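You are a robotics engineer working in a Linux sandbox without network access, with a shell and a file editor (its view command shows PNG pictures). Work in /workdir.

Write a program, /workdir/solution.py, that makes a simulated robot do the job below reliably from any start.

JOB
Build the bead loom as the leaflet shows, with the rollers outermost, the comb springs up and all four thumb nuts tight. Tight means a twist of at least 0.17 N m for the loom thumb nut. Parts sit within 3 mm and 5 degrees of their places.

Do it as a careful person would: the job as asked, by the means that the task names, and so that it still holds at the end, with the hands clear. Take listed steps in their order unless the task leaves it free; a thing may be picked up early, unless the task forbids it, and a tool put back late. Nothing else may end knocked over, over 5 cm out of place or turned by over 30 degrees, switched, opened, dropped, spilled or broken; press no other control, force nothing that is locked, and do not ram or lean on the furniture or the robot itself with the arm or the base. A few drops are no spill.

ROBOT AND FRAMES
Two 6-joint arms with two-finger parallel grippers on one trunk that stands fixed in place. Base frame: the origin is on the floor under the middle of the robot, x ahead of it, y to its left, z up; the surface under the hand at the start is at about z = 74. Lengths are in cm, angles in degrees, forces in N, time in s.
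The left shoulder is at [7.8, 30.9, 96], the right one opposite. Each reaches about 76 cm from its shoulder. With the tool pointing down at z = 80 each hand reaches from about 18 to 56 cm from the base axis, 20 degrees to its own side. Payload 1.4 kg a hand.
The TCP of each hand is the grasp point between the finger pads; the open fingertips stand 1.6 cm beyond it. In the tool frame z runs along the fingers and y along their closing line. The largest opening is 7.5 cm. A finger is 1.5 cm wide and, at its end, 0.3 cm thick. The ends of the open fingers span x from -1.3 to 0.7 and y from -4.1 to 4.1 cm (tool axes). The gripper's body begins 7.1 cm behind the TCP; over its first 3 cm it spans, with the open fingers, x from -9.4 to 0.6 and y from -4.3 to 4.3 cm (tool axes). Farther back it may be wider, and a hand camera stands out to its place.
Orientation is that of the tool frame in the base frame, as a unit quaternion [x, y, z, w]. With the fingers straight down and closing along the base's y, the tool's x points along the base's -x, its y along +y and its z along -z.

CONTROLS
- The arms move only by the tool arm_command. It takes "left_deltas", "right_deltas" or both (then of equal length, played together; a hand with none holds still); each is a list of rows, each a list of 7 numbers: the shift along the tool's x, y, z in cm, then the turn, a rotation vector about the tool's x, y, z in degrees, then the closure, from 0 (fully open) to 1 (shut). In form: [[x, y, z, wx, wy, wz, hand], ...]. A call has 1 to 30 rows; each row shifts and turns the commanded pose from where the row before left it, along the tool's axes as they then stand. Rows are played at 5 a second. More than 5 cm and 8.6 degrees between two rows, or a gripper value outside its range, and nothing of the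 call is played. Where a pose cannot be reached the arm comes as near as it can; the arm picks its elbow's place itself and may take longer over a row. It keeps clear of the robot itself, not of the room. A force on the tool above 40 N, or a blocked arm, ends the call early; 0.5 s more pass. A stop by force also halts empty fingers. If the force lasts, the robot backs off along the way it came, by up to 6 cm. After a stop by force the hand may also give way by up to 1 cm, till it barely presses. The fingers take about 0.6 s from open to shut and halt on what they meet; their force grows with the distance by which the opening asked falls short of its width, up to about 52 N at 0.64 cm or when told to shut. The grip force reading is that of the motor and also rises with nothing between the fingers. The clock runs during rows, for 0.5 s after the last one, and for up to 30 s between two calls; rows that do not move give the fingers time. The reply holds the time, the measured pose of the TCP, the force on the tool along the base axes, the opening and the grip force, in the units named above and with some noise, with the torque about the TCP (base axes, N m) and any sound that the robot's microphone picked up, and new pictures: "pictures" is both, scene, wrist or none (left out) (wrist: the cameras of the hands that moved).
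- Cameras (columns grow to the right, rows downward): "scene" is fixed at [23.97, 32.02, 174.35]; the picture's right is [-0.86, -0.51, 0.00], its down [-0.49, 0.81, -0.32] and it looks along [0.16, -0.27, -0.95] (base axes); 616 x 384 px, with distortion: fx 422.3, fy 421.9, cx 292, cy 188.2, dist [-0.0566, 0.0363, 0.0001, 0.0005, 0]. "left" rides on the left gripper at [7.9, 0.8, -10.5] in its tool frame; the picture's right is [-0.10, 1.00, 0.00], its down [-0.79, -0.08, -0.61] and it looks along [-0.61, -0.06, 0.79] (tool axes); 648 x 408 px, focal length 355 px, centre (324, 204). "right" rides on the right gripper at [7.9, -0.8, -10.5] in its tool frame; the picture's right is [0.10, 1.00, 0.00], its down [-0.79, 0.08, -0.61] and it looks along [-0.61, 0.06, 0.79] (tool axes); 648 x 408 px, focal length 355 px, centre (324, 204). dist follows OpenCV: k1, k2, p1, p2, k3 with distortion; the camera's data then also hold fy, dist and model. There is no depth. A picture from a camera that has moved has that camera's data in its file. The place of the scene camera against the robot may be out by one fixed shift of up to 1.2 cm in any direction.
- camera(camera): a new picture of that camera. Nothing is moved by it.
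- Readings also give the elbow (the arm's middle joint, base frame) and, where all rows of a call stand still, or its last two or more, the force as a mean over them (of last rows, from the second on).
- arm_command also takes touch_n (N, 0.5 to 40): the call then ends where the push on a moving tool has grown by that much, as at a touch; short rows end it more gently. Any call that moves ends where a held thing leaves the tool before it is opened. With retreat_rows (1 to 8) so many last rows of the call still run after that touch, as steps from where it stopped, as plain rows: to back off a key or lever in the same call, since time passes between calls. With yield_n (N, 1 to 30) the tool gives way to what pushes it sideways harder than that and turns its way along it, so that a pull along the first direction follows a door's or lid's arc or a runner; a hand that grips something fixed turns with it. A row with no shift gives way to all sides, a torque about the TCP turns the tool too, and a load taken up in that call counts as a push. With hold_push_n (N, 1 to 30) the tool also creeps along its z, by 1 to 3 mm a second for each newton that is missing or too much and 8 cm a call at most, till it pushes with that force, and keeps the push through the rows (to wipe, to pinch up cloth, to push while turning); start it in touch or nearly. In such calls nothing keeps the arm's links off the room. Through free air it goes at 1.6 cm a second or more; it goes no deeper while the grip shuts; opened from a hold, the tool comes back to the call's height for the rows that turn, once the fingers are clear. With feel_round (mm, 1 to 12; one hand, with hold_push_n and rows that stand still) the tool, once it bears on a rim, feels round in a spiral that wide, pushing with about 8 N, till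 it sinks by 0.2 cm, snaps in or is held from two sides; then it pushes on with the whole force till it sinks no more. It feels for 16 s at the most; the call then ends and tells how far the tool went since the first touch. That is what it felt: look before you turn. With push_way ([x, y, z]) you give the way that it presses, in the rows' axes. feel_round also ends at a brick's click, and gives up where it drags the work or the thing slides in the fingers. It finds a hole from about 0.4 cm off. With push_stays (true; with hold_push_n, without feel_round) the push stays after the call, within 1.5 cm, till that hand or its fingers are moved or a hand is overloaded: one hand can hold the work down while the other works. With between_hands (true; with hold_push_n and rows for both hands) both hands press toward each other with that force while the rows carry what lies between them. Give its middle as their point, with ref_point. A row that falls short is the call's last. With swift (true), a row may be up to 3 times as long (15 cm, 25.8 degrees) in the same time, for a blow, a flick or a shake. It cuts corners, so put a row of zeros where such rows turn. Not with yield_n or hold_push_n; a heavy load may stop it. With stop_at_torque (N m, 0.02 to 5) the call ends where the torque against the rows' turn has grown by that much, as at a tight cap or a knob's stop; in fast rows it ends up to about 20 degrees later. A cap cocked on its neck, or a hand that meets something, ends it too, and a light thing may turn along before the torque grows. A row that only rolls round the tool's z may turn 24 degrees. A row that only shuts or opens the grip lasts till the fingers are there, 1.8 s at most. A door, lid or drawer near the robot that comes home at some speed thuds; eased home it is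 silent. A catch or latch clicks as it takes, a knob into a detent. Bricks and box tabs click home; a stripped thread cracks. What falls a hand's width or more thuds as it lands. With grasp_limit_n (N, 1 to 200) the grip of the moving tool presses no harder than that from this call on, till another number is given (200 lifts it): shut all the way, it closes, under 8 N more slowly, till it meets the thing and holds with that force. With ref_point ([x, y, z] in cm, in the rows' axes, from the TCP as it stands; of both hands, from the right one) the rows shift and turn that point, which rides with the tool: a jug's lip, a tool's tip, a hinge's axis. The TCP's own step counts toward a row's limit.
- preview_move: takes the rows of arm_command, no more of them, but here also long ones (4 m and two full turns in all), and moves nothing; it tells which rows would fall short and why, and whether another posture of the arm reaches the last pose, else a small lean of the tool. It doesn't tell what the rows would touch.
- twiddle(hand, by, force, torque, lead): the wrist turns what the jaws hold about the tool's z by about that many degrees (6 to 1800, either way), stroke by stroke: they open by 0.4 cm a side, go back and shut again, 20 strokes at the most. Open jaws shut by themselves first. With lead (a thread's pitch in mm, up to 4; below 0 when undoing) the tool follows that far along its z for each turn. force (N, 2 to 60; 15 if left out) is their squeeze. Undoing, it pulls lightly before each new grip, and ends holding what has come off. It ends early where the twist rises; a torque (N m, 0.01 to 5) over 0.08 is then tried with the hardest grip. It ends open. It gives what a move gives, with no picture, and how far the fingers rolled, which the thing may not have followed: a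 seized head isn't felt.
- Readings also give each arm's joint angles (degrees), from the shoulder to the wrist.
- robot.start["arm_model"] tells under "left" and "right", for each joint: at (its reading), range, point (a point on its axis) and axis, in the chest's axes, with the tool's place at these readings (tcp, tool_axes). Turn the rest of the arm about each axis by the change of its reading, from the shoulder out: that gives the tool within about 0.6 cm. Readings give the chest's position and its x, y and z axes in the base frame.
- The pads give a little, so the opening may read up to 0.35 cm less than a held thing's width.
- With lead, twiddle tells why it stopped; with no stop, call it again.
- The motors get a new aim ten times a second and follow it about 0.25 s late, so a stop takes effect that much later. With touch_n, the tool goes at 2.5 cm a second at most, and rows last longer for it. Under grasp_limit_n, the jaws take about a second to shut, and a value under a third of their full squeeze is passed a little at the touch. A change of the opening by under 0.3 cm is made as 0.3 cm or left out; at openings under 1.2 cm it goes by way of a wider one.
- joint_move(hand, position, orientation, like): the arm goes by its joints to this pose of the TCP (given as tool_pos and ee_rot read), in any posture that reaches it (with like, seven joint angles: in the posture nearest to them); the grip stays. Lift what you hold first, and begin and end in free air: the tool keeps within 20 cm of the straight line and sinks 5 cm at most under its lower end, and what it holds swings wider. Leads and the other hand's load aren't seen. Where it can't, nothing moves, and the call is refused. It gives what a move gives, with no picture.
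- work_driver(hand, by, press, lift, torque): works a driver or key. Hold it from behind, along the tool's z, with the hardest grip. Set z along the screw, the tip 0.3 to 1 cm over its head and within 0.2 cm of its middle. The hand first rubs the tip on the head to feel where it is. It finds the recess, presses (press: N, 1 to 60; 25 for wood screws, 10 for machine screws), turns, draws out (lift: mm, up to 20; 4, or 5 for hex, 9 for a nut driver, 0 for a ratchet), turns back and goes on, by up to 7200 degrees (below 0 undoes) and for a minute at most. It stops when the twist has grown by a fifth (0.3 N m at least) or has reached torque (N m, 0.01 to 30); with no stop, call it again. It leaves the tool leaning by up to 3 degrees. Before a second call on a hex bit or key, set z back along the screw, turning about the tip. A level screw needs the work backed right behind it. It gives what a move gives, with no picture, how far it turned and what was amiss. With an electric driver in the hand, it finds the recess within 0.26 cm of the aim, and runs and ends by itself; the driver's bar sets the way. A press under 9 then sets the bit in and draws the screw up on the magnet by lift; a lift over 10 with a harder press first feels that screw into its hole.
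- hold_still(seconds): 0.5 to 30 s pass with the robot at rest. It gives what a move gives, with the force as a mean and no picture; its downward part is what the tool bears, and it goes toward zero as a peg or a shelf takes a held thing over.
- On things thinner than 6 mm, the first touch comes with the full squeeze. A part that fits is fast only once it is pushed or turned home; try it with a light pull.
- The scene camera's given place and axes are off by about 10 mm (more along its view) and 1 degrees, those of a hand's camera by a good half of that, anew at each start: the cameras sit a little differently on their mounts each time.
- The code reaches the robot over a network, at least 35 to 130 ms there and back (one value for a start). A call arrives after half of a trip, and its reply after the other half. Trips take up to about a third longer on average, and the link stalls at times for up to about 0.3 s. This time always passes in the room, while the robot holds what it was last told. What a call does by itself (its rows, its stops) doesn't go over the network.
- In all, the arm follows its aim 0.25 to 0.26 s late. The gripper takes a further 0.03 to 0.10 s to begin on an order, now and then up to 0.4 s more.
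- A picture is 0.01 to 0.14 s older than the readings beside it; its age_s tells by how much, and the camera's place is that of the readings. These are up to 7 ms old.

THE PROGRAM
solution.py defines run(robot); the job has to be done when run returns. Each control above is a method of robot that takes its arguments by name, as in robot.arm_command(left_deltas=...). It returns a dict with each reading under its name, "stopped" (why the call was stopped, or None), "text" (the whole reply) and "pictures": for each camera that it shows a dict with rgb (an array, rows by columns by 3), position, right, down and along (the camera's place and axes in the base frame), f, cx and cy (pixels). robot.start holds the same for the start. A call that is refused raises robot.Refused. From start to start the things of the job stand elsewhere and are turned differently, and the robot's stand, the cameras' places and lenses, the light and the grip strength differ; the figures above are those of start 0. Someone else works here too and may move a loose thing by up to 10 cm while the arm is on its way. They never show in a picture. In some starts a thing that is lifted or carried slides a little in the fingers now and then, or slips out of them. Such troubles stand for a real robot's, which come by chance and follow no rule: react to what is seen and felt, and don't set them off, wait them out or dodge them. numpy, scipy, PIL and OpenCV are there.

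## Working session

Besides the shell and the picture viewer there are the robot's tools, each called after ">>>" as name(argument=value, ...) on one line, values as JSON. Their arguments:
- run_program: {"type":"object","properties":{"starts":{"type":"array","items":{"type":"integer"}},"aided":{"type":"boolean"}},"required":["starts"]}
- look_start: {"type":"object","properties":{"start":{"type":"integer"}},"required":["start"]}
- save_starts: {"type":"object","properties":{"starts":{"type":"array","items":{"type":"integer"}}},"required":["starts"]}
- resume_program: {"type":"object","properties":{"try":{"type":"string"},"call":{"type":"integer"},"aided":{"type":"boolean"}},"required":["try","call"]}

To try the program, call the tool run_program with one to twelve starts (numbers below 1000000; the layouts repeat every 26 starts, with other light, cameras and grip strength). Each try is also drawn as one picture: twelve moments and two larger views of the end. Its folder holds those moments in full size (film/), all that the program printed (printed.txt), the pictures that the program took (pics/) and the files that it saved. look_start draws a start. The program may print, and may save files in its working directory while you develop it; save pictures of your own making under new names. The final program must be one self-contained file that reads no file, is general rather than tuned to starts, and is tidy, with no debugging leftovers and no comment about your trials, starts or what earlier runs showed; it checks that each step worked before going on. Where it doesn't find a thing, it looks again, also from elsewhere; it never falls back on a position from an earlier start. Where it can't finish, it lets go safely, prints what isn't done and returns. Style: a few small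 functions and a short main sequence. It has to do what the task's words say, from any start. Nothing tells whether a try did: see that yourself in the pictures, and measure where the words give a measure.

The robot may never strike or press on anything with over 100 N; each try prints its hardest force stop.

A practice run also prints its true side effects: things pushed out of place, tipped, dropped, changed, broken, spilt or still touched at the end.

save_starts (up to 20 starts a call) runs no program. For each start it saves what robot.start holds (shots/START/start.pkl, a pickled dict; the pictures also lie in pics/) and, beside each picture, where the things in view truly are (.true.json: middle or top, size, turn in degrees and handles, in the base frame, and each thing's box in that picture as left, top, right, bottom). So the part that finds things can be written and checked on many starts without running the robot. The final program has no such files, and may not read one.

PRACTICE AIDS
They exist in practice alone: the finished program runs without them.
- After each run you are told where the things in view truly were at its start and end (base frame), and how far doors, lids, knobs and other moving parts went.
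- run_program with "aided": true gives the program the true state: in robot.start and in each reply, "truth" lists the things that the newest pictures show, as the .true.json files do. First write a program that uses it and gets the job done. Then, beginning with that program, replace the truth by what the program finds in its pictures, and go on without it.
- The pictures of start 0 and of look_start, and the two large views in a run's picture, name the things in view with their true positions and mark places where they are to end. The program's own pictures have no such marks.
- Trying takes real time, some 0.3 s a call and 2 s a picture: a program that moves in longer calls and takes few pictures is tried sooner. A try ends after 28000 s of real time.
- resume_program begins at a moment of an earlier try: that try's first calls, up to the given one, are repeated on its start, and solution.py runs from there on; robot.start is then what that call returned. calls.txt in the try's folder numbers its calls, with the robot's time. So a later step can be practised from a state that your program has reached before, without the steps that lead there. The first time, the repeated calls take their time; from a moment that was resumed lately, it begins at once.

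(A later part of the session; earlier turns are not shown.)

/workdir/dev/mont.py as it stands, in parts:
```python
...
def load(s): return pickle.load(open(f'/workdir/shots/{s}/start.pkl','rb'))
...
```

View /workdir/view/m0.png

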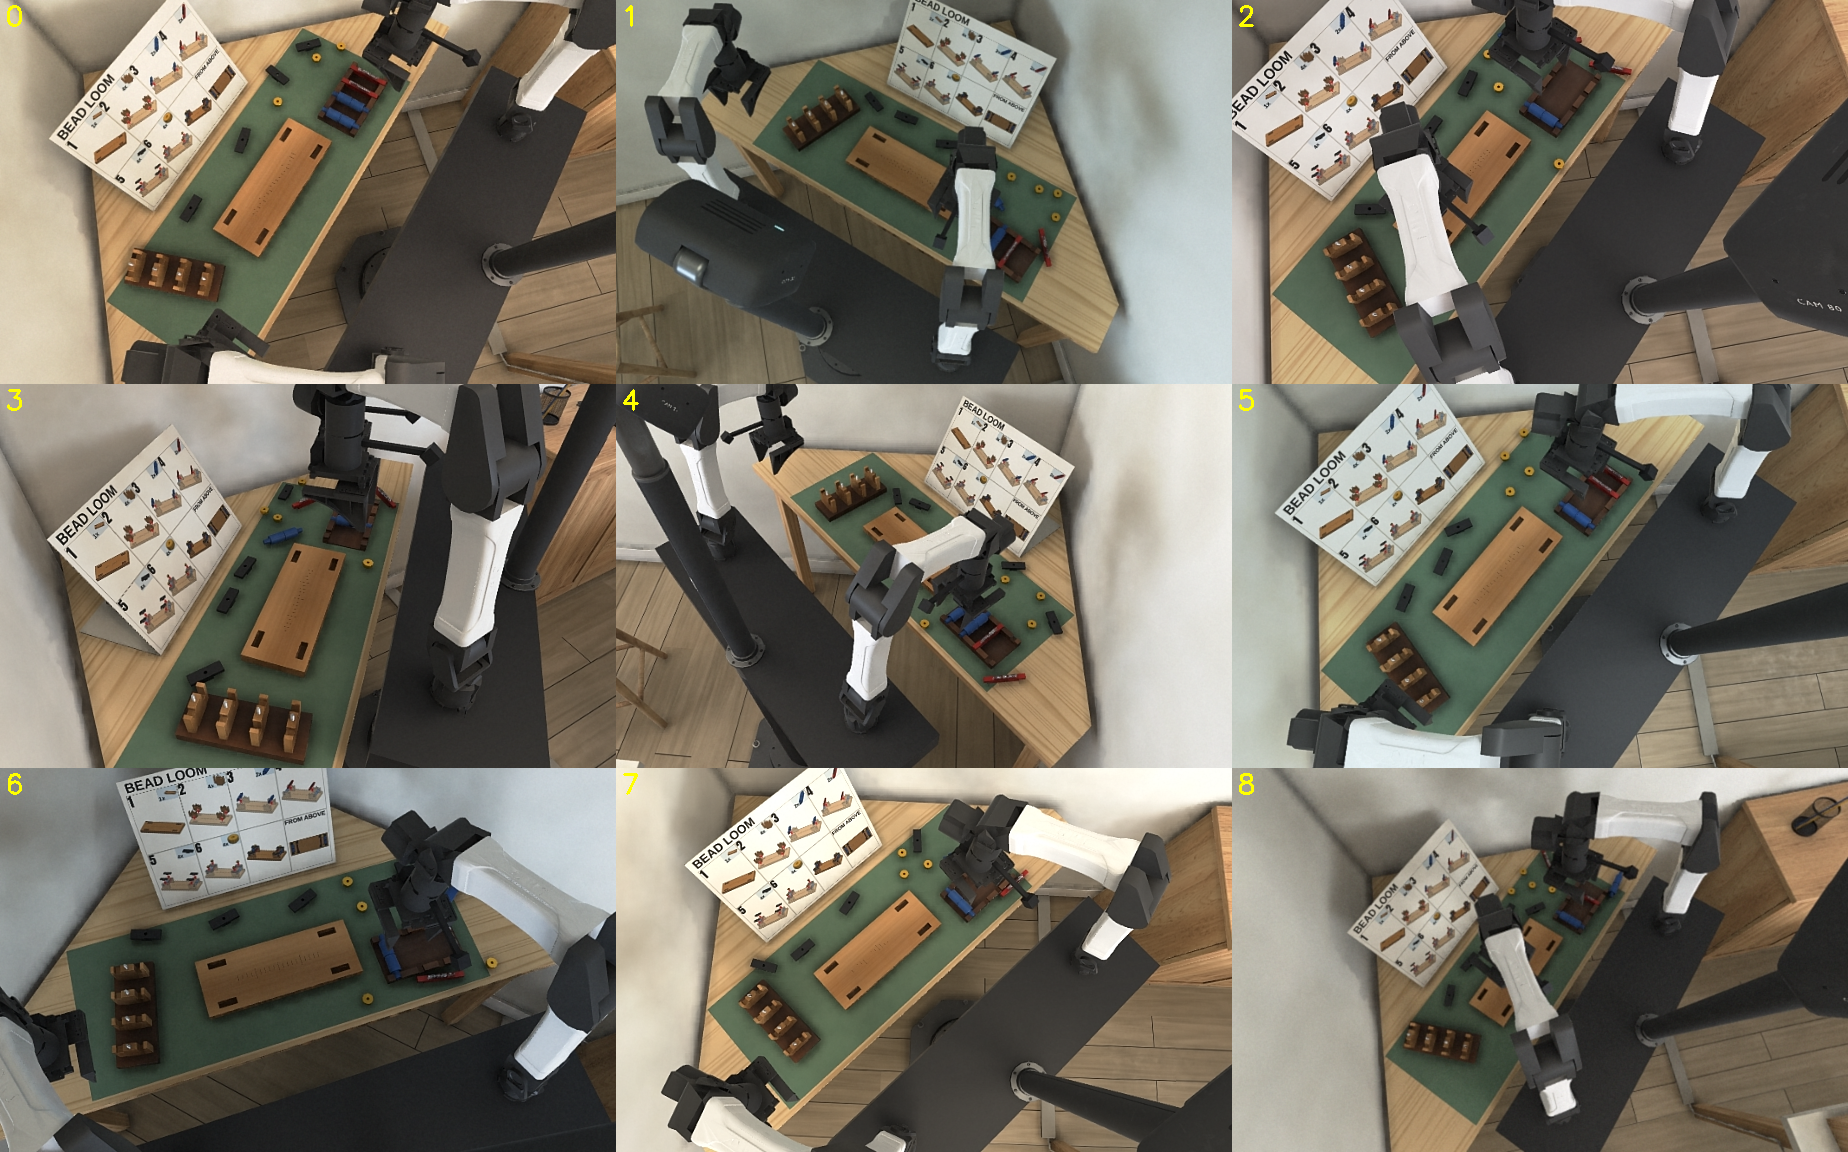

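View /workdir/view/m1.png

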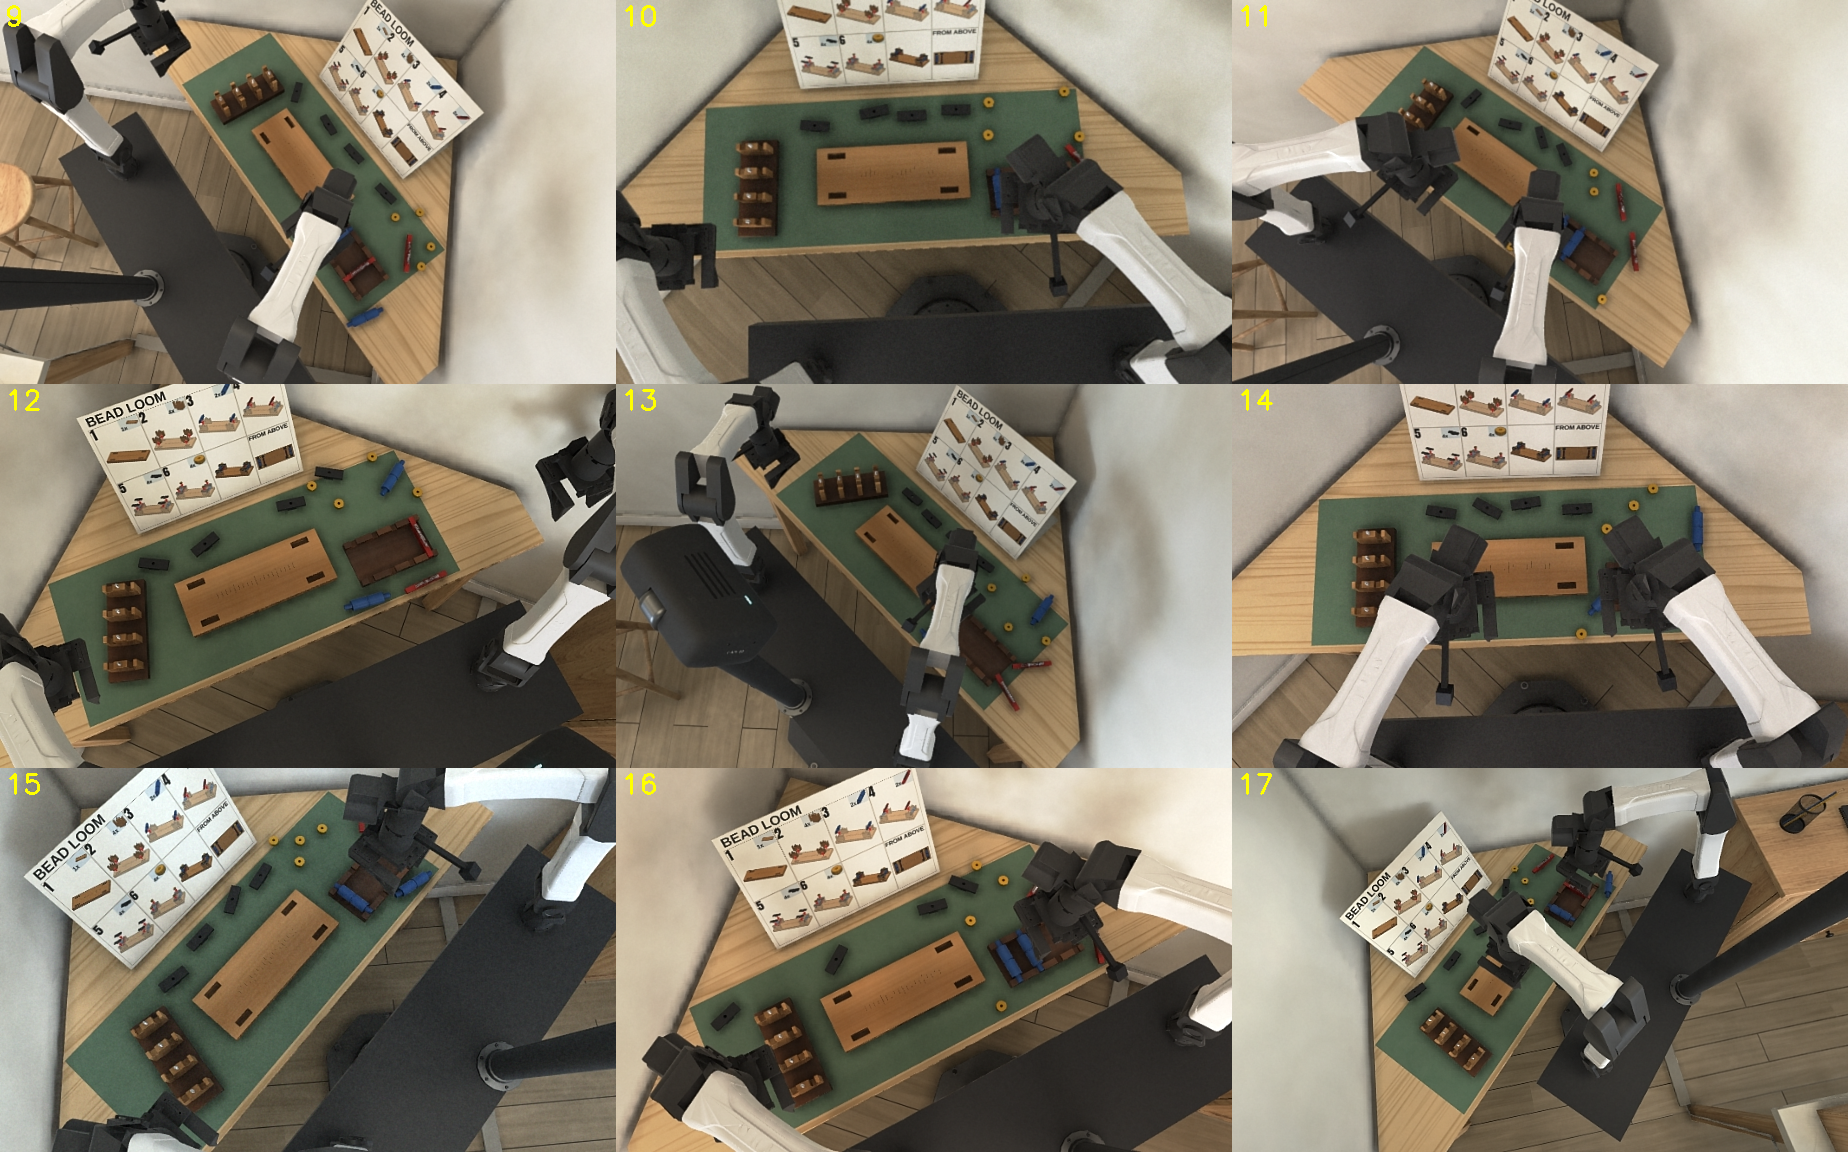

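View /workdir/view/m2.png

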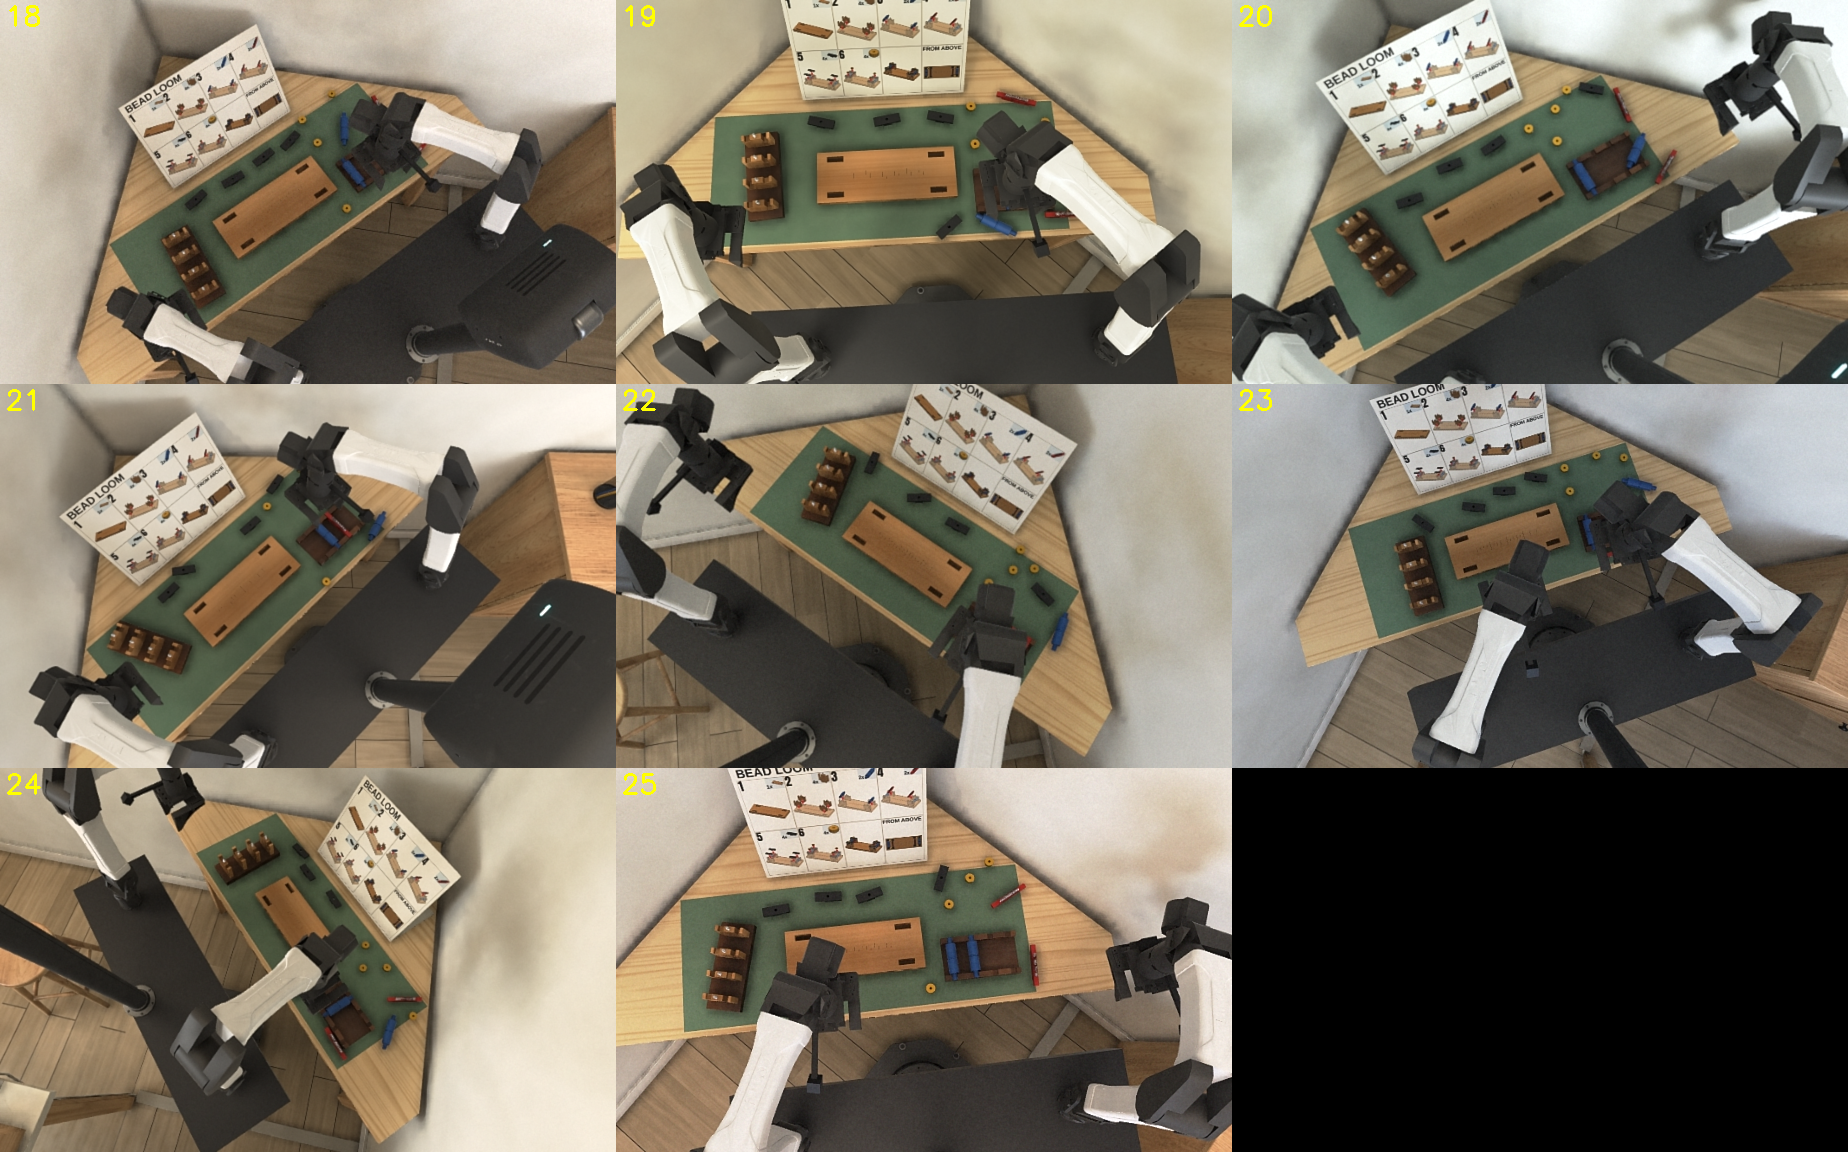

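```bash
cd /workdir; cat > dev/tab.py <<'E'
import json
for s in range(26):
    seen={}
    for c in ('scene','left','right'):
        for t in json.load(open(f'shots/{s}/pics/000_{c}.true.json'))['things']:
            seen[(t['name'],tuple(t['centre']))]=t
    out={}
    for (n,c),t in sorted(seen.items()):
        out.setdefault(n,[]).append("(%.0f,%.0f,%.1f y%d%s)"%(*c,t['yaw'],' t%d'%t['tilt'] if t['tilt'] else ''))
    print(s,'; '.join(n.split()[-1]+' '+''.join(v) for n,v in out.items()))
    sz=set((n,tuple(t['size'])) for (n,c),t in seen.items())
    if s==0: S=sz
    elif sz!=S: print('   ',sz-S)
E
python3 dev/tab.py
```

```text
0 bar (42,-32,75.9 y-90)(42,-27,75.9 y-90); base (47,7,75.1 y-90); cheek (48,35,78.5 y-69)(53,37,78.5 y111)(58,38,78.5 y-69)(63,40,78.5 y-69); nut (34,-38,74.7 y-52)(53,-36,74.7 y-46)(59,-13,74.7 y-26); cap (61,1,74.7 y-74)(61,-32,74.7 y48)(62,23,74.7 y-87)(63,-20,74.7 y169); roller (42,-22,75.9 y-90)(42,-17,75.9 y-90)
1 bar (38,-31,75.9 y-96)(44,-39,75.2 y128); base (44,4,75.1 y-90); cheek (37,37,78.5 y-111)(42,35,78.5 y69)(48,33,78.5 y-111)(53,31,78.5 y-111); nut (53,-38,74.7 y-127)(58,-22,74.7 y-163)(60,-35,74.7 y-106); cap (57,-1,74.7 y-63)(58,24,74.7 y-112)(58,-13,74.7 y-83)(58,13,74.7 y-81); roller (39,-26,75.9 y-96)(50,-20,75.2 y-27)
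2 bar (30,-44,75.2 y-67)(43,-43,75.2 y-44); base (40,0,75.1 y-90); cheek (36,33,78.5 y-112)(41,31,78.5 y68)(46,29,78.5 y-112)(51,27,78.5 y-112); nut (26,-16,74.7 y-149)(48,-24,74.7 y96)(56,-30,74.7 y-120); cap (54,17,74.7 y37)(54,5,74.7 y-92)(55,-6,74.7 y-88)(55,-20,74.7 y-76); roller (35,-24,75.9 y-90)(54,-40,75.2 y148)
3 bar (26,-34,75.2 y42)(45,-26,75.2 y-37); base (37,11,75.1 y-90); cheek (29,40,78.5 y-84)(34,40,78.5 y96)(40,41,78.5 y-84)(45,41,78.5 y-84); nut (49,-34,74.7 y55)(50,-16,74.7 y-131)(55,-18,74.7 y-113); cap (48,33,74.7 y48)(51,15,74.7 y-91)(52,4,74.7 y-97)(52,-27,74.7 y89); roller (32,-19,75.9 y-90)(47,-9,75.2 y-45)
4 bar (41,-41,75.2 y55)(46,-30,75.9 y-90); base (51,4,75.1 y-90); cheek (42,34,78.5 y-93)(47,34,78.5 y87)(53,34,78.5 y-93)(58,33,78.5 y-93); nut (58,-35,74.7 y-59)(63,-20,74.7 y156)(66,-31,74.7 y12); cap (61,25,74.7 y56)(63,-39,74.7 y60)(64,17,74.7 y-69)(69,-19,74.7 y-43); roller (46,-26,75.9 y-90)(46,-20,75.9 y-90)
5 bar (31,-28,75.9 y-90)(31,-23,75.9 y-90); base (37,11,75.1 y-90); cheek (31,43,78.5 y-104)(36,42,78.5 y76)(42,41,78.5 y-104)(47,39,78.5 y-104); nut (48,-15,74.7 y-36)(56,-15,74.7 y62)(56,-23,74.7 y49); cap (50,17,74.7 y-73)(51,29,74.7 y-71)(52,8,74.7 y-117)(53,-29,74.7 y164); roller (31,-13,75.9 y-90)(44,-33,75.2 y153)
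6 bar (31,-29,75.2 y170)(39,-35,75.9 y-90); base (44,4,75.1 y-90); cheek (35,36,78.5 y-99)(40,36,78.5 y81)(46,35,78.5 y-99)(51,34,78.5 y-99); nut (31,-12,74.7 y-33)(52,-19,74.7 y166)(59,-18,74.7 y-158); cap (57,-31,74.7 y-4)(58,-7,74.7 y-67)(59,12,74.7 y-77)(60,29,74.7 y73); roller (39,-20,75.9 y-90)(50,-41,75.2 y38)
7 bar (32,-37,75.2 y1)(49,-41,75.2 y-32); base (44,4,75.1 y-90); cheek (39,35,78.5 y-88)(44,35,78.5 y92)(50,35,78.5 y-88)(55,35,78.5 y-88); nut (52,-23,74.7 y-158)(55,-16,74.7 y22)(60,-20,74.7 y43); cap (57,18,74.7 y-90)(59,1,74.7 y-75)(60,-25,74.7 y-41)(61,29,74.7 y33); roller (38,-22,75.9 y-89)(48,-32,75.2 y-32)
8 bar (32,-30,75.9 y-90)(50,-36,75.2 y-128); base (37,4,75.1 y-90); cheek (35,31,78.5 y-67)(40,33,78.5 y113)(46,35,78.5 y-67)(51,38,78.5 y-67); nut (43,-27,74.7 y-164)(50,-25,74.7 y-15)(55,-27,74.7 y96); cap (44,-18,74.7 y-120)(50,22,74.7 y-64)(51,-11,74.7 y-85)(51,10,74.7 y-94); roller (26,-41,75.2 y8)(32,-20,75.9 y-90)
9 bar (42,-27,75.9 y-90)(56,-31,75.2 y-45); base (47,7,75.1 y-90); cheek (38,35,78.5 y-94)(44,35,78.5 y86)(49,34,78.5 y-94)(55,34,78.5 y-94); nut (60,-21,74.7 y144)(63,-34,74.7 y29)(66,-24,74.7 y92); cap (60,27,74.7 y41)(61,13,74.7 y-96)(62,-14,74.7 y97)(62,1,74.7 y-85); roller (36,-38,75.2 y78)(42,-17,75.9 y-90)
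10 bar (42,-20,75.9 y-87)(48,-29,75.2 y128); base (47,14,75.1 y-90); cheek (37,45,78.5 y-91)(43,45,78.5 y89)(48,45,78.5 y-91)(54,45,78.5 y-91); nut (54,-29,74.7 y-41)(55,-8,74.7 y21)(65,-27,74.7 y159); cap (60,32,74.7 y-97)(61,9,74.7 y-90)(62,-1,74.7 y-92)(62,18,74.7 y-81); roller (42,-10,75.9 y-87)(42,-15,75.9 y-87)
11 bar (50,-37,75.2 y129)(60,-26,75.2 y-48); base (47,7,75.1 y-90); cheek (38,35,78.5 y-86)(44,35,78.5 y94)(49,36,78.5 y-86)(54,36,78.5 y-86); nut (32,-9,74.7 y-86)(58,-19,74.7 y-157)(62,-16,74.7 y-70); cap (60,27,74.7 y173)(60,12,74.7 y-68)(62,-6,74.7 y-122)(62,3,74.7 y-129); roller (42,-22,75.9 y-90)(42,-17,75.9 y-90)
12 bar (29,-32,75.2 y2)(39,-35,75.9 y-90); base (44,4,75.1 y-90); cheek (37,36,78.5 y-106)(42,34,78.5 y74)(47,33,78.5 y-106)(53,31,78.5 y-106); nut (49,-40,74.7 y-37)(54,-22,74.7 y-13)(61,-18,74.7 y36); cap (57,11,74.7 y-71)(57,23,74.7 y-119)(58,-11,74.7 y-100)(62,-23,74.7 y58); roller (30,-17,75.2 y173)(55,-36,75.2 y-145)
13 bar (36,-34,75.2 y165)(46,-34,75.2 y52); base (44,11,75.1 y-90); cheek (39,44,78.5 y-124)(44,41,78.5 y56)(48,38,78.5 y-124)(53,35,78.5 y-124); nut (49,-22,74.7 y-140)(54,-12,74.7 y-102)(63,-16,74.7 y-138); cap (57,16,74.7 y-92)(57,6,74.7 y-90)(58,-5,74.7 y-84)(58,25,74.7 y-88); roller (31,-12,75.2 y179)(60,-26,75.2 y-82)
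14 bar (42,-32,75.9 y-90)(42,-27,75.9 y-90); base (47,7,75.1 y-90); cheek (38,36,78.5 y-89)(44,37,78.5 y91)(49,37,78.5 y-89)(55,37,78.5 y-89); nut (32,-8,74.7 y-135)(61,-22,74.7 y-125)(65,-27,74.7 y-45); cap (61,-9,74.7 y-89)(61,22,74.7 y-101)(62,12,74.7 y-122)(62,3,74.7 y-83); roller (40,-14,75.5 y43 t7)(55,-36,75.2 y-96)
15 bar (38,-32,75.4 y172 t4)(52,-33,75.2 y-140); base (44,11,75.1 y-90); cheek (36,40,78.5 y-101)(42,39,78.5 y79)(47,38,78.5 y-101)(52,37,78.5 y-101); nut (54,-13,74.7 y-41)(56,-23,74.7 y13)(58,-17,74.7 y-107); cap (57,27,74.7 y-98)(59,-4,74.7 y-79)(59,16,74.7 y-89)(60,5,74.7 y-62); roller (31,-26,75.2 y-15)(39,-13,75.9 y-90)
16 bar (30,-30,75.2 y67)(48,-26,75.2 y28); base (40,14,75.1 y-90); cheek (31,41,78.5 y-90)(36,41,78.5 y90)(42,41,78.5 y-90)(48,41,78.5 y-90); nut (48,-7,74.7 y-61)(53,-19,74.7 y-151)(59,-15,74.7 y157); cap (53,51,74.7 y109)(54,24,74.7 y-54)(55,-1,74.7 y-101)(56,-10,74.7 y-139); roller (35,-15,75.9 y-90)(35,-10,75.9 y-90)
17 bar (39,-16,75.9 y-90)(55,-20,75.2 y-11); base (44,18,75.1 y-90); cheek (34,48,78.5 y-95)(40,47,78.5 y85)(45,47,78.5 y-95)(51,46,78.5 y-95); nut (50,-4,74.7 y-62)(56,-10,74.7 y131)(62,-12,74.7 y-110); cap (57,12,74.7 y-114)(59,27,74.7 y-89)(60,-4,74.7 y-59)(62,42,74.7 y74); roller (31,-25,75.2 y24)(39,-6,75.9 y-90)
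18 bar (36,-35,75.2 y-169)(54,-36,75.2 y-102); base (47,7,75.1 y-90); cheek (38,36,78.5 y-94)(44,35,78.5 y86)(49,35,78.5 y-94)(55,34,78.5 y-94); nut (56,-14,74.7 y-70)(65,-15,74.7 y-137)(67,-28,74.7 y-168); cap (61,12,74.7 y-94)(62,-8,74.7 y-77)(62,1,74.7 y-86)(62,24,74.7 y-81); roller (42,-17,75.9 y-90)(55,-23,75.2 y-127)
19 bar (35,-29,75.2 y179)(66,-20,75.2 y162); base (47,14,75.1 y-90); cheek (41,44,78.5 y-86)(46,44,78.5 y94)(52,45,78.5 y-86)(57,45,78.5 y-86); nut (51,-30,74.7 y-80)(54,-8,74.7 y-173)(65,-8,74.7 y-124); cap (34,-0,74.7 y129)(62,-0,74.7 y-104)(62,14,74.7 y-81)(62,30,74.7 y-105); roller (34,-12,75.2 y150)(42,-15,75.9 y-90)
20 bar (27,-37,75.2 y-151)(48,-37,75.2 y-101); base (40,7,75.1 y-90); cheek (37,36,78.5 y-79)(42,38,78.5 y101)(47,39,78.5 y-79)(53,40,78.5 y-79); nut (47,-16,74.7 y163)(54,-11,74.7 y-81)(56,-20,74.7 y-66); cap (52,25,74.7 y-100)(55,-1,74.7 y-84)(56,12,74.7 y-98)(56,-32,74.7 y-133); roller (35,-32,75.6 y-146)(35,-17,75.9 y-90)
21 bar (35,-27,75.9 y-90)(50,-36,75.2 y56); base (40,7,75.1 y-90); cheek (39,33,78.5 y-62)(44,36,78.5 y118)(49,38,78.5 y-62)(54,41,78.5 y-62); nut (25,-12,74.7 y-154)(52,-27,74.7 y66)(55,-16,74.7 y-144); cap (54,-8,74.7 y-90)(55,23,74.7 y-88)(57,16,74.7 y-126)(59,-23,74.7 y-76); roller (27,-36,75.2 y17)(35,-22,75.9 y-90)
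22 bar (42,-28,75.9 y-88)(42,-32,75.9 y-88); base (47,7,75.1 y-90); cheek (43,34,78.5 y-73)(48,36,78.5 y107)(53,37,78.5 y-73)(59,39,78.5 y-73); nut (53,-16,74.7 y86)(60,-19,74.7 y44)(66,-18,74.7 y-86); cap (59,-29,74.7 y-103)(62,0,74.7 y-85)(63,14,74.7 y-54)(64,31,74.7 y15); roller (42,-23,75.9 y-88)(53,-38,75.2 y-78)
23 bar (34,-24,75.2 y179)(39,-34,75.5 y-178 t5); base (47,7,75.1 y-90); cheek (37,34,78.5 y-91)(43,34,78.5 y89)(48,34,78.5 y-91)(54,34,78.5 y-91); nut (61,-34,74.7 y164)(63,-16,74.7 y18)(64,-26,74.7 y67); cap (60,29,74.7 y37)(60,13,74.7 y-113)(62,3,74.7 y-107)(63,-7,74.7 y-116); roller (42,-17,75.9 y-94)(52,-36,75.2 y-32)
24 bar (36,-38,75.2 y177)(61,-38,75.2 y58); base (47,0,75.1 y-90); cheek (37,30,78.5 y-88)(43,30,78.5 y92)(48,31,78.5 y-88)(54,31,78.5 y-88); nut (56,-23,74.7 y-10)(60,-44,74.7 y44)(62,-27,74.7 y-179); cap (34,-16,74.7 y89)(61,15,74.7 y-90)(62,2,74.7 y-94)(64,24,74.7 y-82); roller (42,-29,75.9 y-90)(51,-44,75.2 y-55)
25 bar (38,-30,75.2 y-94)(57,-26,75.2 y-153); base (47,14,75.1 y-90); cheek (39,47,78.5 y-103)(44,46,78.5 y77)(49,44,78.5 y-103)(55,43,78.5 y-103); nut (36,-3,74.7 y124)(56,-11,74.7 y-125)(67,-23,74.7 y-77); cap (60,33,74.7 y-85)(61,9,74.7 y-75)(62,20,74.7 y-94)(64,-10,74.7 y-22); roller (42,-15,75.9 y-90)(42,-10,75.9 y-90)
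```

```bash
cd /workdir; cat > dev/lib0.py <<'E'
import numpy as np, time, pickle, os
from scipy.spatial.transform import Rotation as Rot
np.set_printoptions(precision=2, suppress=True, linewidth=200)
DOWN=np.array([[-1.,0,0],[0,1,0],[0,0,-1]])
def ori(yaw=0,pitch=0,roll=0):
    # pitch>0: fingers point forward
    return Rot.from_euler('z',yaw,degrees=True).as_matrix()@Rot.from_euler('y',-pitch,degrees=True).as_matrix()@Rot.from_euler('x',roll,degrees=True).as_matrix()@DOWN
class Arm:
    def __init__(s,robot,side):
        s.r=robot; s.side=side; s.take(robot.start); s.cp=s.p.copy(); s.cR=s.R.copy(); s.g=0.
    def take(s,d):
        s.d=d; s.p=np.array(d[s.side+'_tool_pos'],float); s.R=Rot.from_quat(d[s.side+'_ee_rot']).as_matrix()
        s.f=np.array(d[s.side+'_contact_force']); s.gap=d[s.side+'_finger_gap']
    def rows(s,p,R,step=3.,ang=7.,g=None,still=0):
        g=s.g if g is None else g
        p=np.array(p,float); rv=Rot.from_matrix(s.cR.T@R).as_rotvec()
        n=int(max(1,np.ceil(np.linalg.norm(p-s.cp)/step),np.ceil(np.degrees(np.linalg.norm(rv))/ang)))
        out=[];Rk=s.cR
        for i in range(n):
            out.append([*(Rk.T@(p-s.cp)/n),*np.degrees(rv/n),g]); Rk=Rk@Rot.from_rotvec(rv/n).as_matrix()
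        s.cp=p;s.cR=R;s.g=g
        return [[float(x) for x in r] for r in out]+[[0,0,0,0,0,0,g]]*still
    def go(s,p,R=None,step=3.,ang=7.,g=None,still=0,**kw):
        rows=s.rows(p,s.cR if R is None else R,step,ang,g,still)
        for i in range(0,len(rows),30):
            d=s.r.arm_command(**{s.side+'_deltas':rows[i:i+30]},**kw); s.take(d)
            if d['stopped']: print('stopped',d['stopped']); break
        return d
    def rep(s,tag=''):
        print(tag,s.side,'t',s.d['time'],'cmd',s.cp,'err',s.p-s.cp,'rot',np.degrees(Rot.from_matrix(s.R@s.cR.T).as_rotvec()),'F',s.f,'gap',s.gap,'q',s.d[s.side+'_joint angles'])
E
cat dev/lib0.py > solution.py; cat >> solution.py <<'E'
def run(robot):
    print(os.getcwd(), os.listdir('.'))
    L=Arm(robot,'left');R=Arm(robot,'right')
    t=time.time()
    L.go([35,35,105],ori(0,10));L.rep()
    d=L.go([52,20,102],ori(0,20),pictures='wrist');L.rep()
    print(d['text']); print(d.keys())
    L.go([58,20,100],ori(0,20),pictures='wrist');L.rep()
    L.go([58,5,100],ori(0,20),pictures='wrist');L.rep()
    L.go([50,20,100],ori(0,0));L.rep()
    L.go([47,20,86],ori(0,0),pictures='wrist');L.rep()
    L.go([47,20,82],ori(0,0),pictures='wrist');L.rep()
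    L.go([47,20,92],ori(0,0));L.rep()
    L.go([47.6,34.6,92],ori(21,0),pictures='wrist');L.rep()
    L.go([44,33.2,85],ori(21,0),pictures='wrist');L.rep()
    L.go([43,33,82],ori(21,30),pictures='wrist');L.rep()
    L.go([47.6,34.6,92],ori(21,0));L.rep()
    L.go([47.6,34.6,88],ori(21,-30),pictures='wrist');L.rep()
    L.go([47.6,34.6,88],ori(-69,0),pictures='wrist');L.rep()
    R.go([42,-19.5,84],ori(0,0),pictures='wrist');R.rep()
    R.go([42,-29,84],ori(0,0),pictures='wrist');R.rep()
    R.go([42,-29,84],ori(90,0),pictures='wrist');R.rep()
    R.go([60,-16,82],ori(0,0),pictures='wrist');R.rep()
    R.go([60,1,80],ori(0,0),pictures='wrist');R.rep()
    print(time.time()-t)
E
```

```text
(no output)
```

>>> run_program(starts=[0], aided=true)

```text
start 0: the program ran to its end; ended at 32 s after 19 calls; force stops 0; side effects: none; picture: runs/004_start0/film.png
truly, at the start (base frame, cm): loom base middle [47.3, 7.1, 75.1], turned -90.0 degrees; loom cheek middle [47.6, 34.6, 78.5], turned -69.0 degrees; saddle cap middle [61.5, 22.6, 74.7], turned -87.0 degrees; loom cheek middle [52.8, 36.6, 78.5], turned 111.0 degrees; saddle cap middle [60.7, 1.1, 74.7], turned -74.0 degrees; loom cheek middle [57.9, 38.5, 78.5], turned -69.0 degrees; saddle cap middle [63.3, -19.7, 74.7], turned 169.0 degrees; loom cheek middle [63.1, 40.5, 78.5], turned -69.0 degrees; saddle cap middle [61.1, -32.2, 74.7], turned 48.0 degrees; warp roller middle [42.3, -16.7, 75.9], turned -90.0 degrees; comb bar middle [42.3, -26.9, 75.9], turned -90.0 degrees; warp roller middle [42.3, -22.1, 75.9], turned -90.0 degrees; comb bar middle [42.3, -31.5, 75.9], turned -90.0 degrees; loom thumb nut middle [34.3, -37.8, 74.7], turned -52.0 degrees; loom thumb nut middle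 [58.8, -12.8, 74.7], turned -26.0 degrees; loom thumb nut middle [53.1, -36.3, 74.7], turned -46.0 degrees
truly, at the end (base frame, cm): loom base middle [47.3, 7.1, 75.1], turned -90.0 degrees; loom cheek middle [47.6, 34.5, 78.5], turned -69.0 degrees; saddle cap middle [61.5, 22.6, 74.7], turned -87.0 degrees; loom cheek middle [52.8, 36.6, 78.5], turned 111.0 degrees; saddle cap middle [60.7, 1.1, 74.7], turned -74.0 degrees; loom cheek middle [57.9, 38.5, 78.5], turned -69.0 degrees; saddle cap middle [63.3, -19.7, 74.7], turned 169.0 degrees; loom cheek middle [63.1, 40.5, 78.5], turned -69.0 degrees; saddle cap middle [61.1, -32.2, 74.7], turned 48.0 degrees; warp roller middle [42.3, -16.7, 75.9], turned -90.0 degrees; comb bar middle [42.3, -26.9, 75.9], turned -90.0 degrees; warp roller middle [42.3, -22.1, 75.9], turned -90.0 degrees; loom thumb nut middle [58.8, -12.8, 74.7], turned -26.0 degrees; loom thumb nut middle [53.1, -36.3, 74.7], turned -46.0 degrees; loom thumb nut middle [57.0, -29.7, 74.7], turned -122.0 degrees; slotted block middle [55.4, 37.5, 75.0], turned -69.0 degrees
.3, 50.8, 0.0, 20.5, 86.7, 93.2, 10.8]
 left t 5.2 cmd [ 58.   5. 100.] err [-4.7  13.89  2.22] rot [-0.97 -1.68 -1.1 ] F [-2.   0.7 -1.2] gap 7.49 q [13.5, 51.4, 0.0, 19.5, 87.7, 93.7, 11.8]
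 left t 6.4 cmd [ 50.  20. 100.] err [ 0.82  4.91 -0.15] rot [  1.03 -12.63   1.26] F [ 3.6 -0.7  0.7] gap 7.49 q [6.7, 46.1, 0.0, 34.3, 87.1, 92.6, 7.7]
 left t 8.0 cmd [47. 20. 86.] err [2.7  5.05 0.49] rot [  1.03 -10.91   0.92] F [2.1 0.  0.4] gap 7.49 q [6.7, 40.4, 0.0, 75.1, 53.7, 92.4, 7.3]
 left t 9.0 cmd [47. 20. 82.] err [4.21 4.95 1.94] rot [  0.8  -13.55   0.8 ] F [ 0.5 -0.3  1. ] gap 7.49 q [6.6, 43.0, 0.0, 76.9, 46.9, 92.4, 7.1]
 left t 10.4 cmd [47. 20. 92.] err [ 2.49  4.99 -1.06] rot [  0.8  -12.52   0.57] F [ 1.  -0.1 -0.6] gap 7.49 q [6.8, 36.7, 0.0, 71.2, 59.9, 92.4, 7.1]
 left t 12.0 cmd [47.6 34.6 92. ] err [2.26 5.24 1.28] rot [  1.64 -14.54   0.15] F [-2.9 -0.2  0. ] gap 7.49 q [-14.0, 37.0, 0.0, 65.5, 62.9, 88.1, 7.3]
 left t 13.3 cmd [44.  33.2 85. ] err [3.27 5.32 0.04] rot [  0.36 -11.37  -0.39] F [1.2 1.4 0.4] gap 7.49 q [-13.4, 36.7, 0.0, 84.9, 47.3, 87.6, 7.5]
 left t 14.9 cmd [43. 33. 82.] err [ 4.39  4.68 -0.17] rot [ -0.98 -11.85  -0.74] F [2.2 0.9 0.7] gap 7.49 q [-10.8, 21.5, 0.0, 127.1, -9.6, 92.0, 10.0]
 left t 16.5 cmd [47.6 34.6 92. ] err [3.77 5.16 1.73] rot [  2.2  -18.19   0.7 ] F [-3.1 -0.9 -0.7] gap 7.49 q [-13.6, 36.8, 0.0, 65.2, 59.8, 88.0, 8.4]
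 left t 17.6 cmd [47.6 34.6 88. ] err [2.87 4.71 3.69] rot [  7.71 -31.     0.79] F [-3.9 -1.4 -0.7] gap 7.49 q [-13.9, 57.3, 0.0, 33.7, 86.7, 86.3, 7.0]
 left t 21.0 cmd [47.6 34.6 88. ] err [1.66 5.08 1.79] rot [  6.49 -26.49   3.29] F [ 3.   0.1 -1. ] gap 7.49 q [-5.5, 20.1, 0.0, 105.4, 27.6, 94.6, -72.2]
 right t 22.8 cmd [ 42.  -19.5  84. ] err [-1.2  -0.58  0.51] rot [0.23 1.38 0.34] F [-2.6 -0.5 -0.8] gap 7.49 q [14.0, 35.7, 0.0, 88.9, 56.6, 89.4, 13.7]
 right t 24.2 cmd [ 42. -29.  84.] err [-0.26  0.33 -0.15] rot [ 0.46  1.15 -1.15] F [1.4 0.7 1.2] gap 7.49 q [1.6, 35.5, 0.0, 90.9, 54.7, 89.6, 2.7]
 right t 27.4 cmd [ 42. -29.  84.] err [-0.47 -0.28 -0.66] rot [ 0.08  2.35 -2.59] F [2.2 0.1 0.6] gap 7.49 q [8.0, 28.9, 0.0, 102.7, 50.7, 89.6, -79.5]
 right t 29.8 cmd [ 60. -16.  82.] err [-5.68 -4.9   1.07] rot [ 0.35 -2.21 32.88] F [-1.2 -0.3  0.9] gap 7.49 q [12.3, 75.2, 0.0, 18.3, 84.3, 89.5, -20.5]
 right t 31.6 cmd [60.  1. 80.] err [-16.22  -7.62   0.07] rot [ 0.35  1.86 33.24] F [ 0.3  1.2 -1.1] gap 7.49 q [31.6, 60.2, 0.0, 55.5, 66.1, 89.3, -1.7]
47.87644290924072
```

```bash
cd /workdir; ls -R runs/004_start0; head -c 5000 runs/004_start0/printed.txt; cat runs/004_start0/calls.txt | cut -c1-250
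```

```text
runs/004_start0:
calls.txt
film
film.png
pics
printed.txt
solution.py

runs/004_start0/film:
00_0s.png
01_5s.png
02_5s.png
03_10s.png
04_10s.png
05_16s.png
06_16s.png
07_23s.png
08_23s.png
09_30s.png
10_30s.png
11_32s.png

runs/004_start0/pics:
000_left.json
000_left.png
000_right.json
000_right.png
000_scene.json
000_scene.png
002_left.json
002_left.png
003_left.json
003_left.png
004_left.json
004_left.png
007_left.json
007_left.png
008_left.json
008_left.png
011_left.json
011_left.png
012_left.json
012_left.png
013_left.json
013_left.png
016_left.json
016_left.png
017_left.json
017_left.png
018_right.json
018_right.png
020_right.json
020_right.png
021_right.json
021_right.png
022_right.json
022_right.png
024_right.json
024_right.png
/workdir/runs/004_start0 ['.link', 'solution.py', 'printed.txt', 'pics']
 left t 1.4 cmd [ 35.  35. 105.] err [ 0.16  0.51 -0.21] rot [ 1.26 -1.14 -1.27] F [-1.9  0.1 -1.1] gap 7.49 q [-9.6, 6.6, 0.0, 81.0, 81.2, 89.2, -10.9]
 left t 3.7 cmd [ 52.  20. 102.] err [ 0.26 -0.05  0.55] rot [-1.04 -1.43 -1.35] F [-2.9  2.4 -0.9] gap 7.49 q [12.4, 43.3, 0.0, 33.9, 81.6, 93.0, 10.6]
time: 3.7
left_tool_pos: [52.26, 19.95, 102.55]
left_ee_rot: [0.01, 0.983, -0.011, 0.186]
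left_contact_force: [-2.9, 2.4, -0.9]
left_wrist_torque: [-0.02, 0.0, -0.06]
left_finger_gap: 7.49
left_grasp_force: 0.1
left_joint angles: [12.4, 43.3, 0.0, 33.9, 81.6, 93.0, 10.6]
left_elbow: [25.58, 25.69, 115.2]
right_tool_pos: [31.79, -23.55, 95.95]
right_ee_rot: [-0.003, 1.0, 0.006, 0.006]
right_contact_force: [0.6, 0.3, -0.1]
right_wrist_torque: [0.01, 0.01, -0.01]
right_finger_gap: 7.49
right_grasp_force: 0.0
right_joint angles: [11.7, 7.4, 0.0, 101.2, 70.6, 89.4, 11.4]
right_elbow: [11.3, -28.89, 122.21]
left joints allow a turn about the tool's z of: [130.0, -110.0]
chest position: [0.0, 0.01, 96.0]
chest axes: [[1.0, 0.0, 0.0], [0.0, 1.0, 0.0], [0.0, 0.0, 1.0]]
dict_keys(['stopped', 'text', 'time', 'left_tool_pos', 'left_ee_rot', 'left_contact_force', 'left_wrist_torque', 'left_finger_gap', 'left_grasp_force', 'left_joint angles', 'left_elbow', 'right_tool_pos', 'right_ee_rot', 'right_contact_force', 'right_wrist_torque', 'right_finger_gap', 'right_grasp_force', 'right_joint angles', 'right_elbow', "left joints allow a turn about the tool's z of", 'chest position', 'chest axes', 'truth', 'pictures'])
 left t 4.4 cmd [ 58.  20. 100.] err [-4.36 -0.26  2.33] rot [-1.08 -2.15 -1.12] F [-2.6  0.4 -1.1] gap 7.49 q [12.3, 50.8, 0.0, 20.5, 86.7, 93.2, 10.8]
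 left t 5.2 cmd [ 58.   5. 100.] err [-4.7  13.89  2.22] rot [-0.97 -1.68 -1.1 ] F [-2.   0.7 -1.2] gap 7.49 q [13.5, 51.4, 0.0, 19.5, 87.7, 93.7, 11.8]
 left t 6.4 cmd [ 50.  20. 100.] err [ 0.82  4.91 -0.15] rot [  1.03 -12.63   1.26] F [ 3.6 -0.7  0.7] gap 7.49 q [6.7, 46.1, 0.0, 34.3, 87.1, 92.6, 7.7]
 left t 8.0 cmd [47. 20. 86.] err [2.7  5.05 0.49] rot [  1.03 -10.91   0.92] F [2.1 0.  0.4] gap 7.49 q [6.7, 40.4, 0.0, 75.1, 53.7, 92.4, 7.3]
 left t 9.0 cmd [47. 20. 82.] err [4.21 4.95 1.94] rot [  0.8  -13.55   0.8 ] F [ 0.5 -0.3  1. ] gap 7.49 q [6.6, 43.0, 0.0, 76.9, 46.9, 92.4, 7.1]
 left t 10.4 cmd [47. 20. 92.] err [ 2.49  4.99 -1.06] rot [  0.8  -12.52   0.57] F [ 1.  -0.1 -0.6] gap 7.49 q [6.8, 36.7, 0.0, 71.2, 59.9, 92.4, 7.1]
 left t 12.0 cmd [47.6 34.6 92. ] err [2.26 5.24 1.28] rot [  1.64 -14.54   0.15] F [-2.9 -0.2  0. ] gap 7.49 q [-14.0, 37.0, 0.0, 65.5, 62.9, 88.1, 7.3]
 left t 13.3 cmd [44.  33.2 85. ] err [3.27 5.32 0.04] rot [  0.36 -11.37  -0.39] F [1.2 1.4 0.4] gap 7.49 q [-13.4, 36.7, 0.0, 84.9, 47.3, 87.6, 7.5]
 left t 14.9 cmd [43. 33. 82.] err [ 4.39  4.68 -0.17] rot [ -0.98 -11.85  -0.74] F [2.2 0.9 0.7] gap 7.49 q [-10.8, 21.5, 0.0, 127.1, -9.6, 92.0, 10.0]
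 left t 16.5 cmd [47.6 34.6 92. ] err [3.77 5.16 1.73] rot [  2.2  -18.19   0.7 ] F [-3.1 -0.9 -0.7] gap 7.49 q [-13.6, 36.8, 0.0, 65.2, 59.8, 88.0, 8.4]
 left t 17.6 cmd [47.6 34.6 88. ] err [2.87 4.71 3.69] rot [  7.71 -31.     0.79] F [-3.9 -1.4 -0.7] gap 7.49 q [-13.9, 57.3, 0.0, 33.7, 86.7, 86.3, 7.0]
 left t 21.0 cmd [47.6 34.6 88. ] err [1.66 5.08 1.79] rot [  6.49 -26.49   3.29] F [ 3.   0.1 -1. ] gap 7.49 q [-5.5, 20.1, 0.0, 105.4, 27.6, 94.6, -72.2]
 right t 22.8 cmd [ 42.  -19.5  84. ] err [-1.2  -0.58  0.51] rot [0.23 1.38 0.34] F [-2.6 -0.5 -0.8] gap 7.49 q [14.0, 35.7, 0.0, 88.9, 56.6, 89.4, 13.7]
 right t 24.2 cmd [ 42. -29.  84.] err [-0.26  0.33 -0.15] rot [ 0.46  1.15 -1.15] F [1.4 0.7 1.2] gap 7.49 q [1.6, 35.5, 0.0, 90.9, 54.7, 89.6, 2.7]
 right t 27.4 cmd [ 42. -29.  84.] err [-0.47 -0.28 -0.66] rot [ 0.08  2.35 -2.59] F [2.2 0.1 0.6] gap 7.49 q [8.0, 28.9, 0.0, 102.7, 50.7, 89.6, -79.5]
 right t 29.8 cmd [ 60. -16.  82.] err [-5.68 -4.9   1.07] rot [ 0.35 -2.21 32.88] F [-1.2 -0.3  0.9] gap 7.49 q [12.3, 75.2, 0.0, 18.3, 84.3, 89.5, -20.5]
 right t 31.6 cmd [60.  1. 80.] err [-16.22  -7.62   0.07] rot [ 0.35  1.86 33.24] F [ 0.3  1.2 -1.1] gap 7.49 q [31.6, 60.2, 0.0, 55.5, 66.1, 89.3, -1.7]
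47.87644290924072
1 1.4 s arm_command
2 3.7 s arm_command
3 4.4 s arm_command
4 5.2 s arm_command
5 6.4 s arm_command
6 8.0 s arm_command
7 9.0 s arm_command
8 10.4 s arm_command
9 12.0 s arm_command
10 13.3 s arm_command
11 14.9 s arm_command
12 16.5 s arm_command
13 17.6 s arm_command
14 21.0 s arm_command
15 22.8 s arm_command
16 24.2 s arm_command
17 27.4 s arm_command
18 29.8 s arm_command
19 31.6 s arm_command
```

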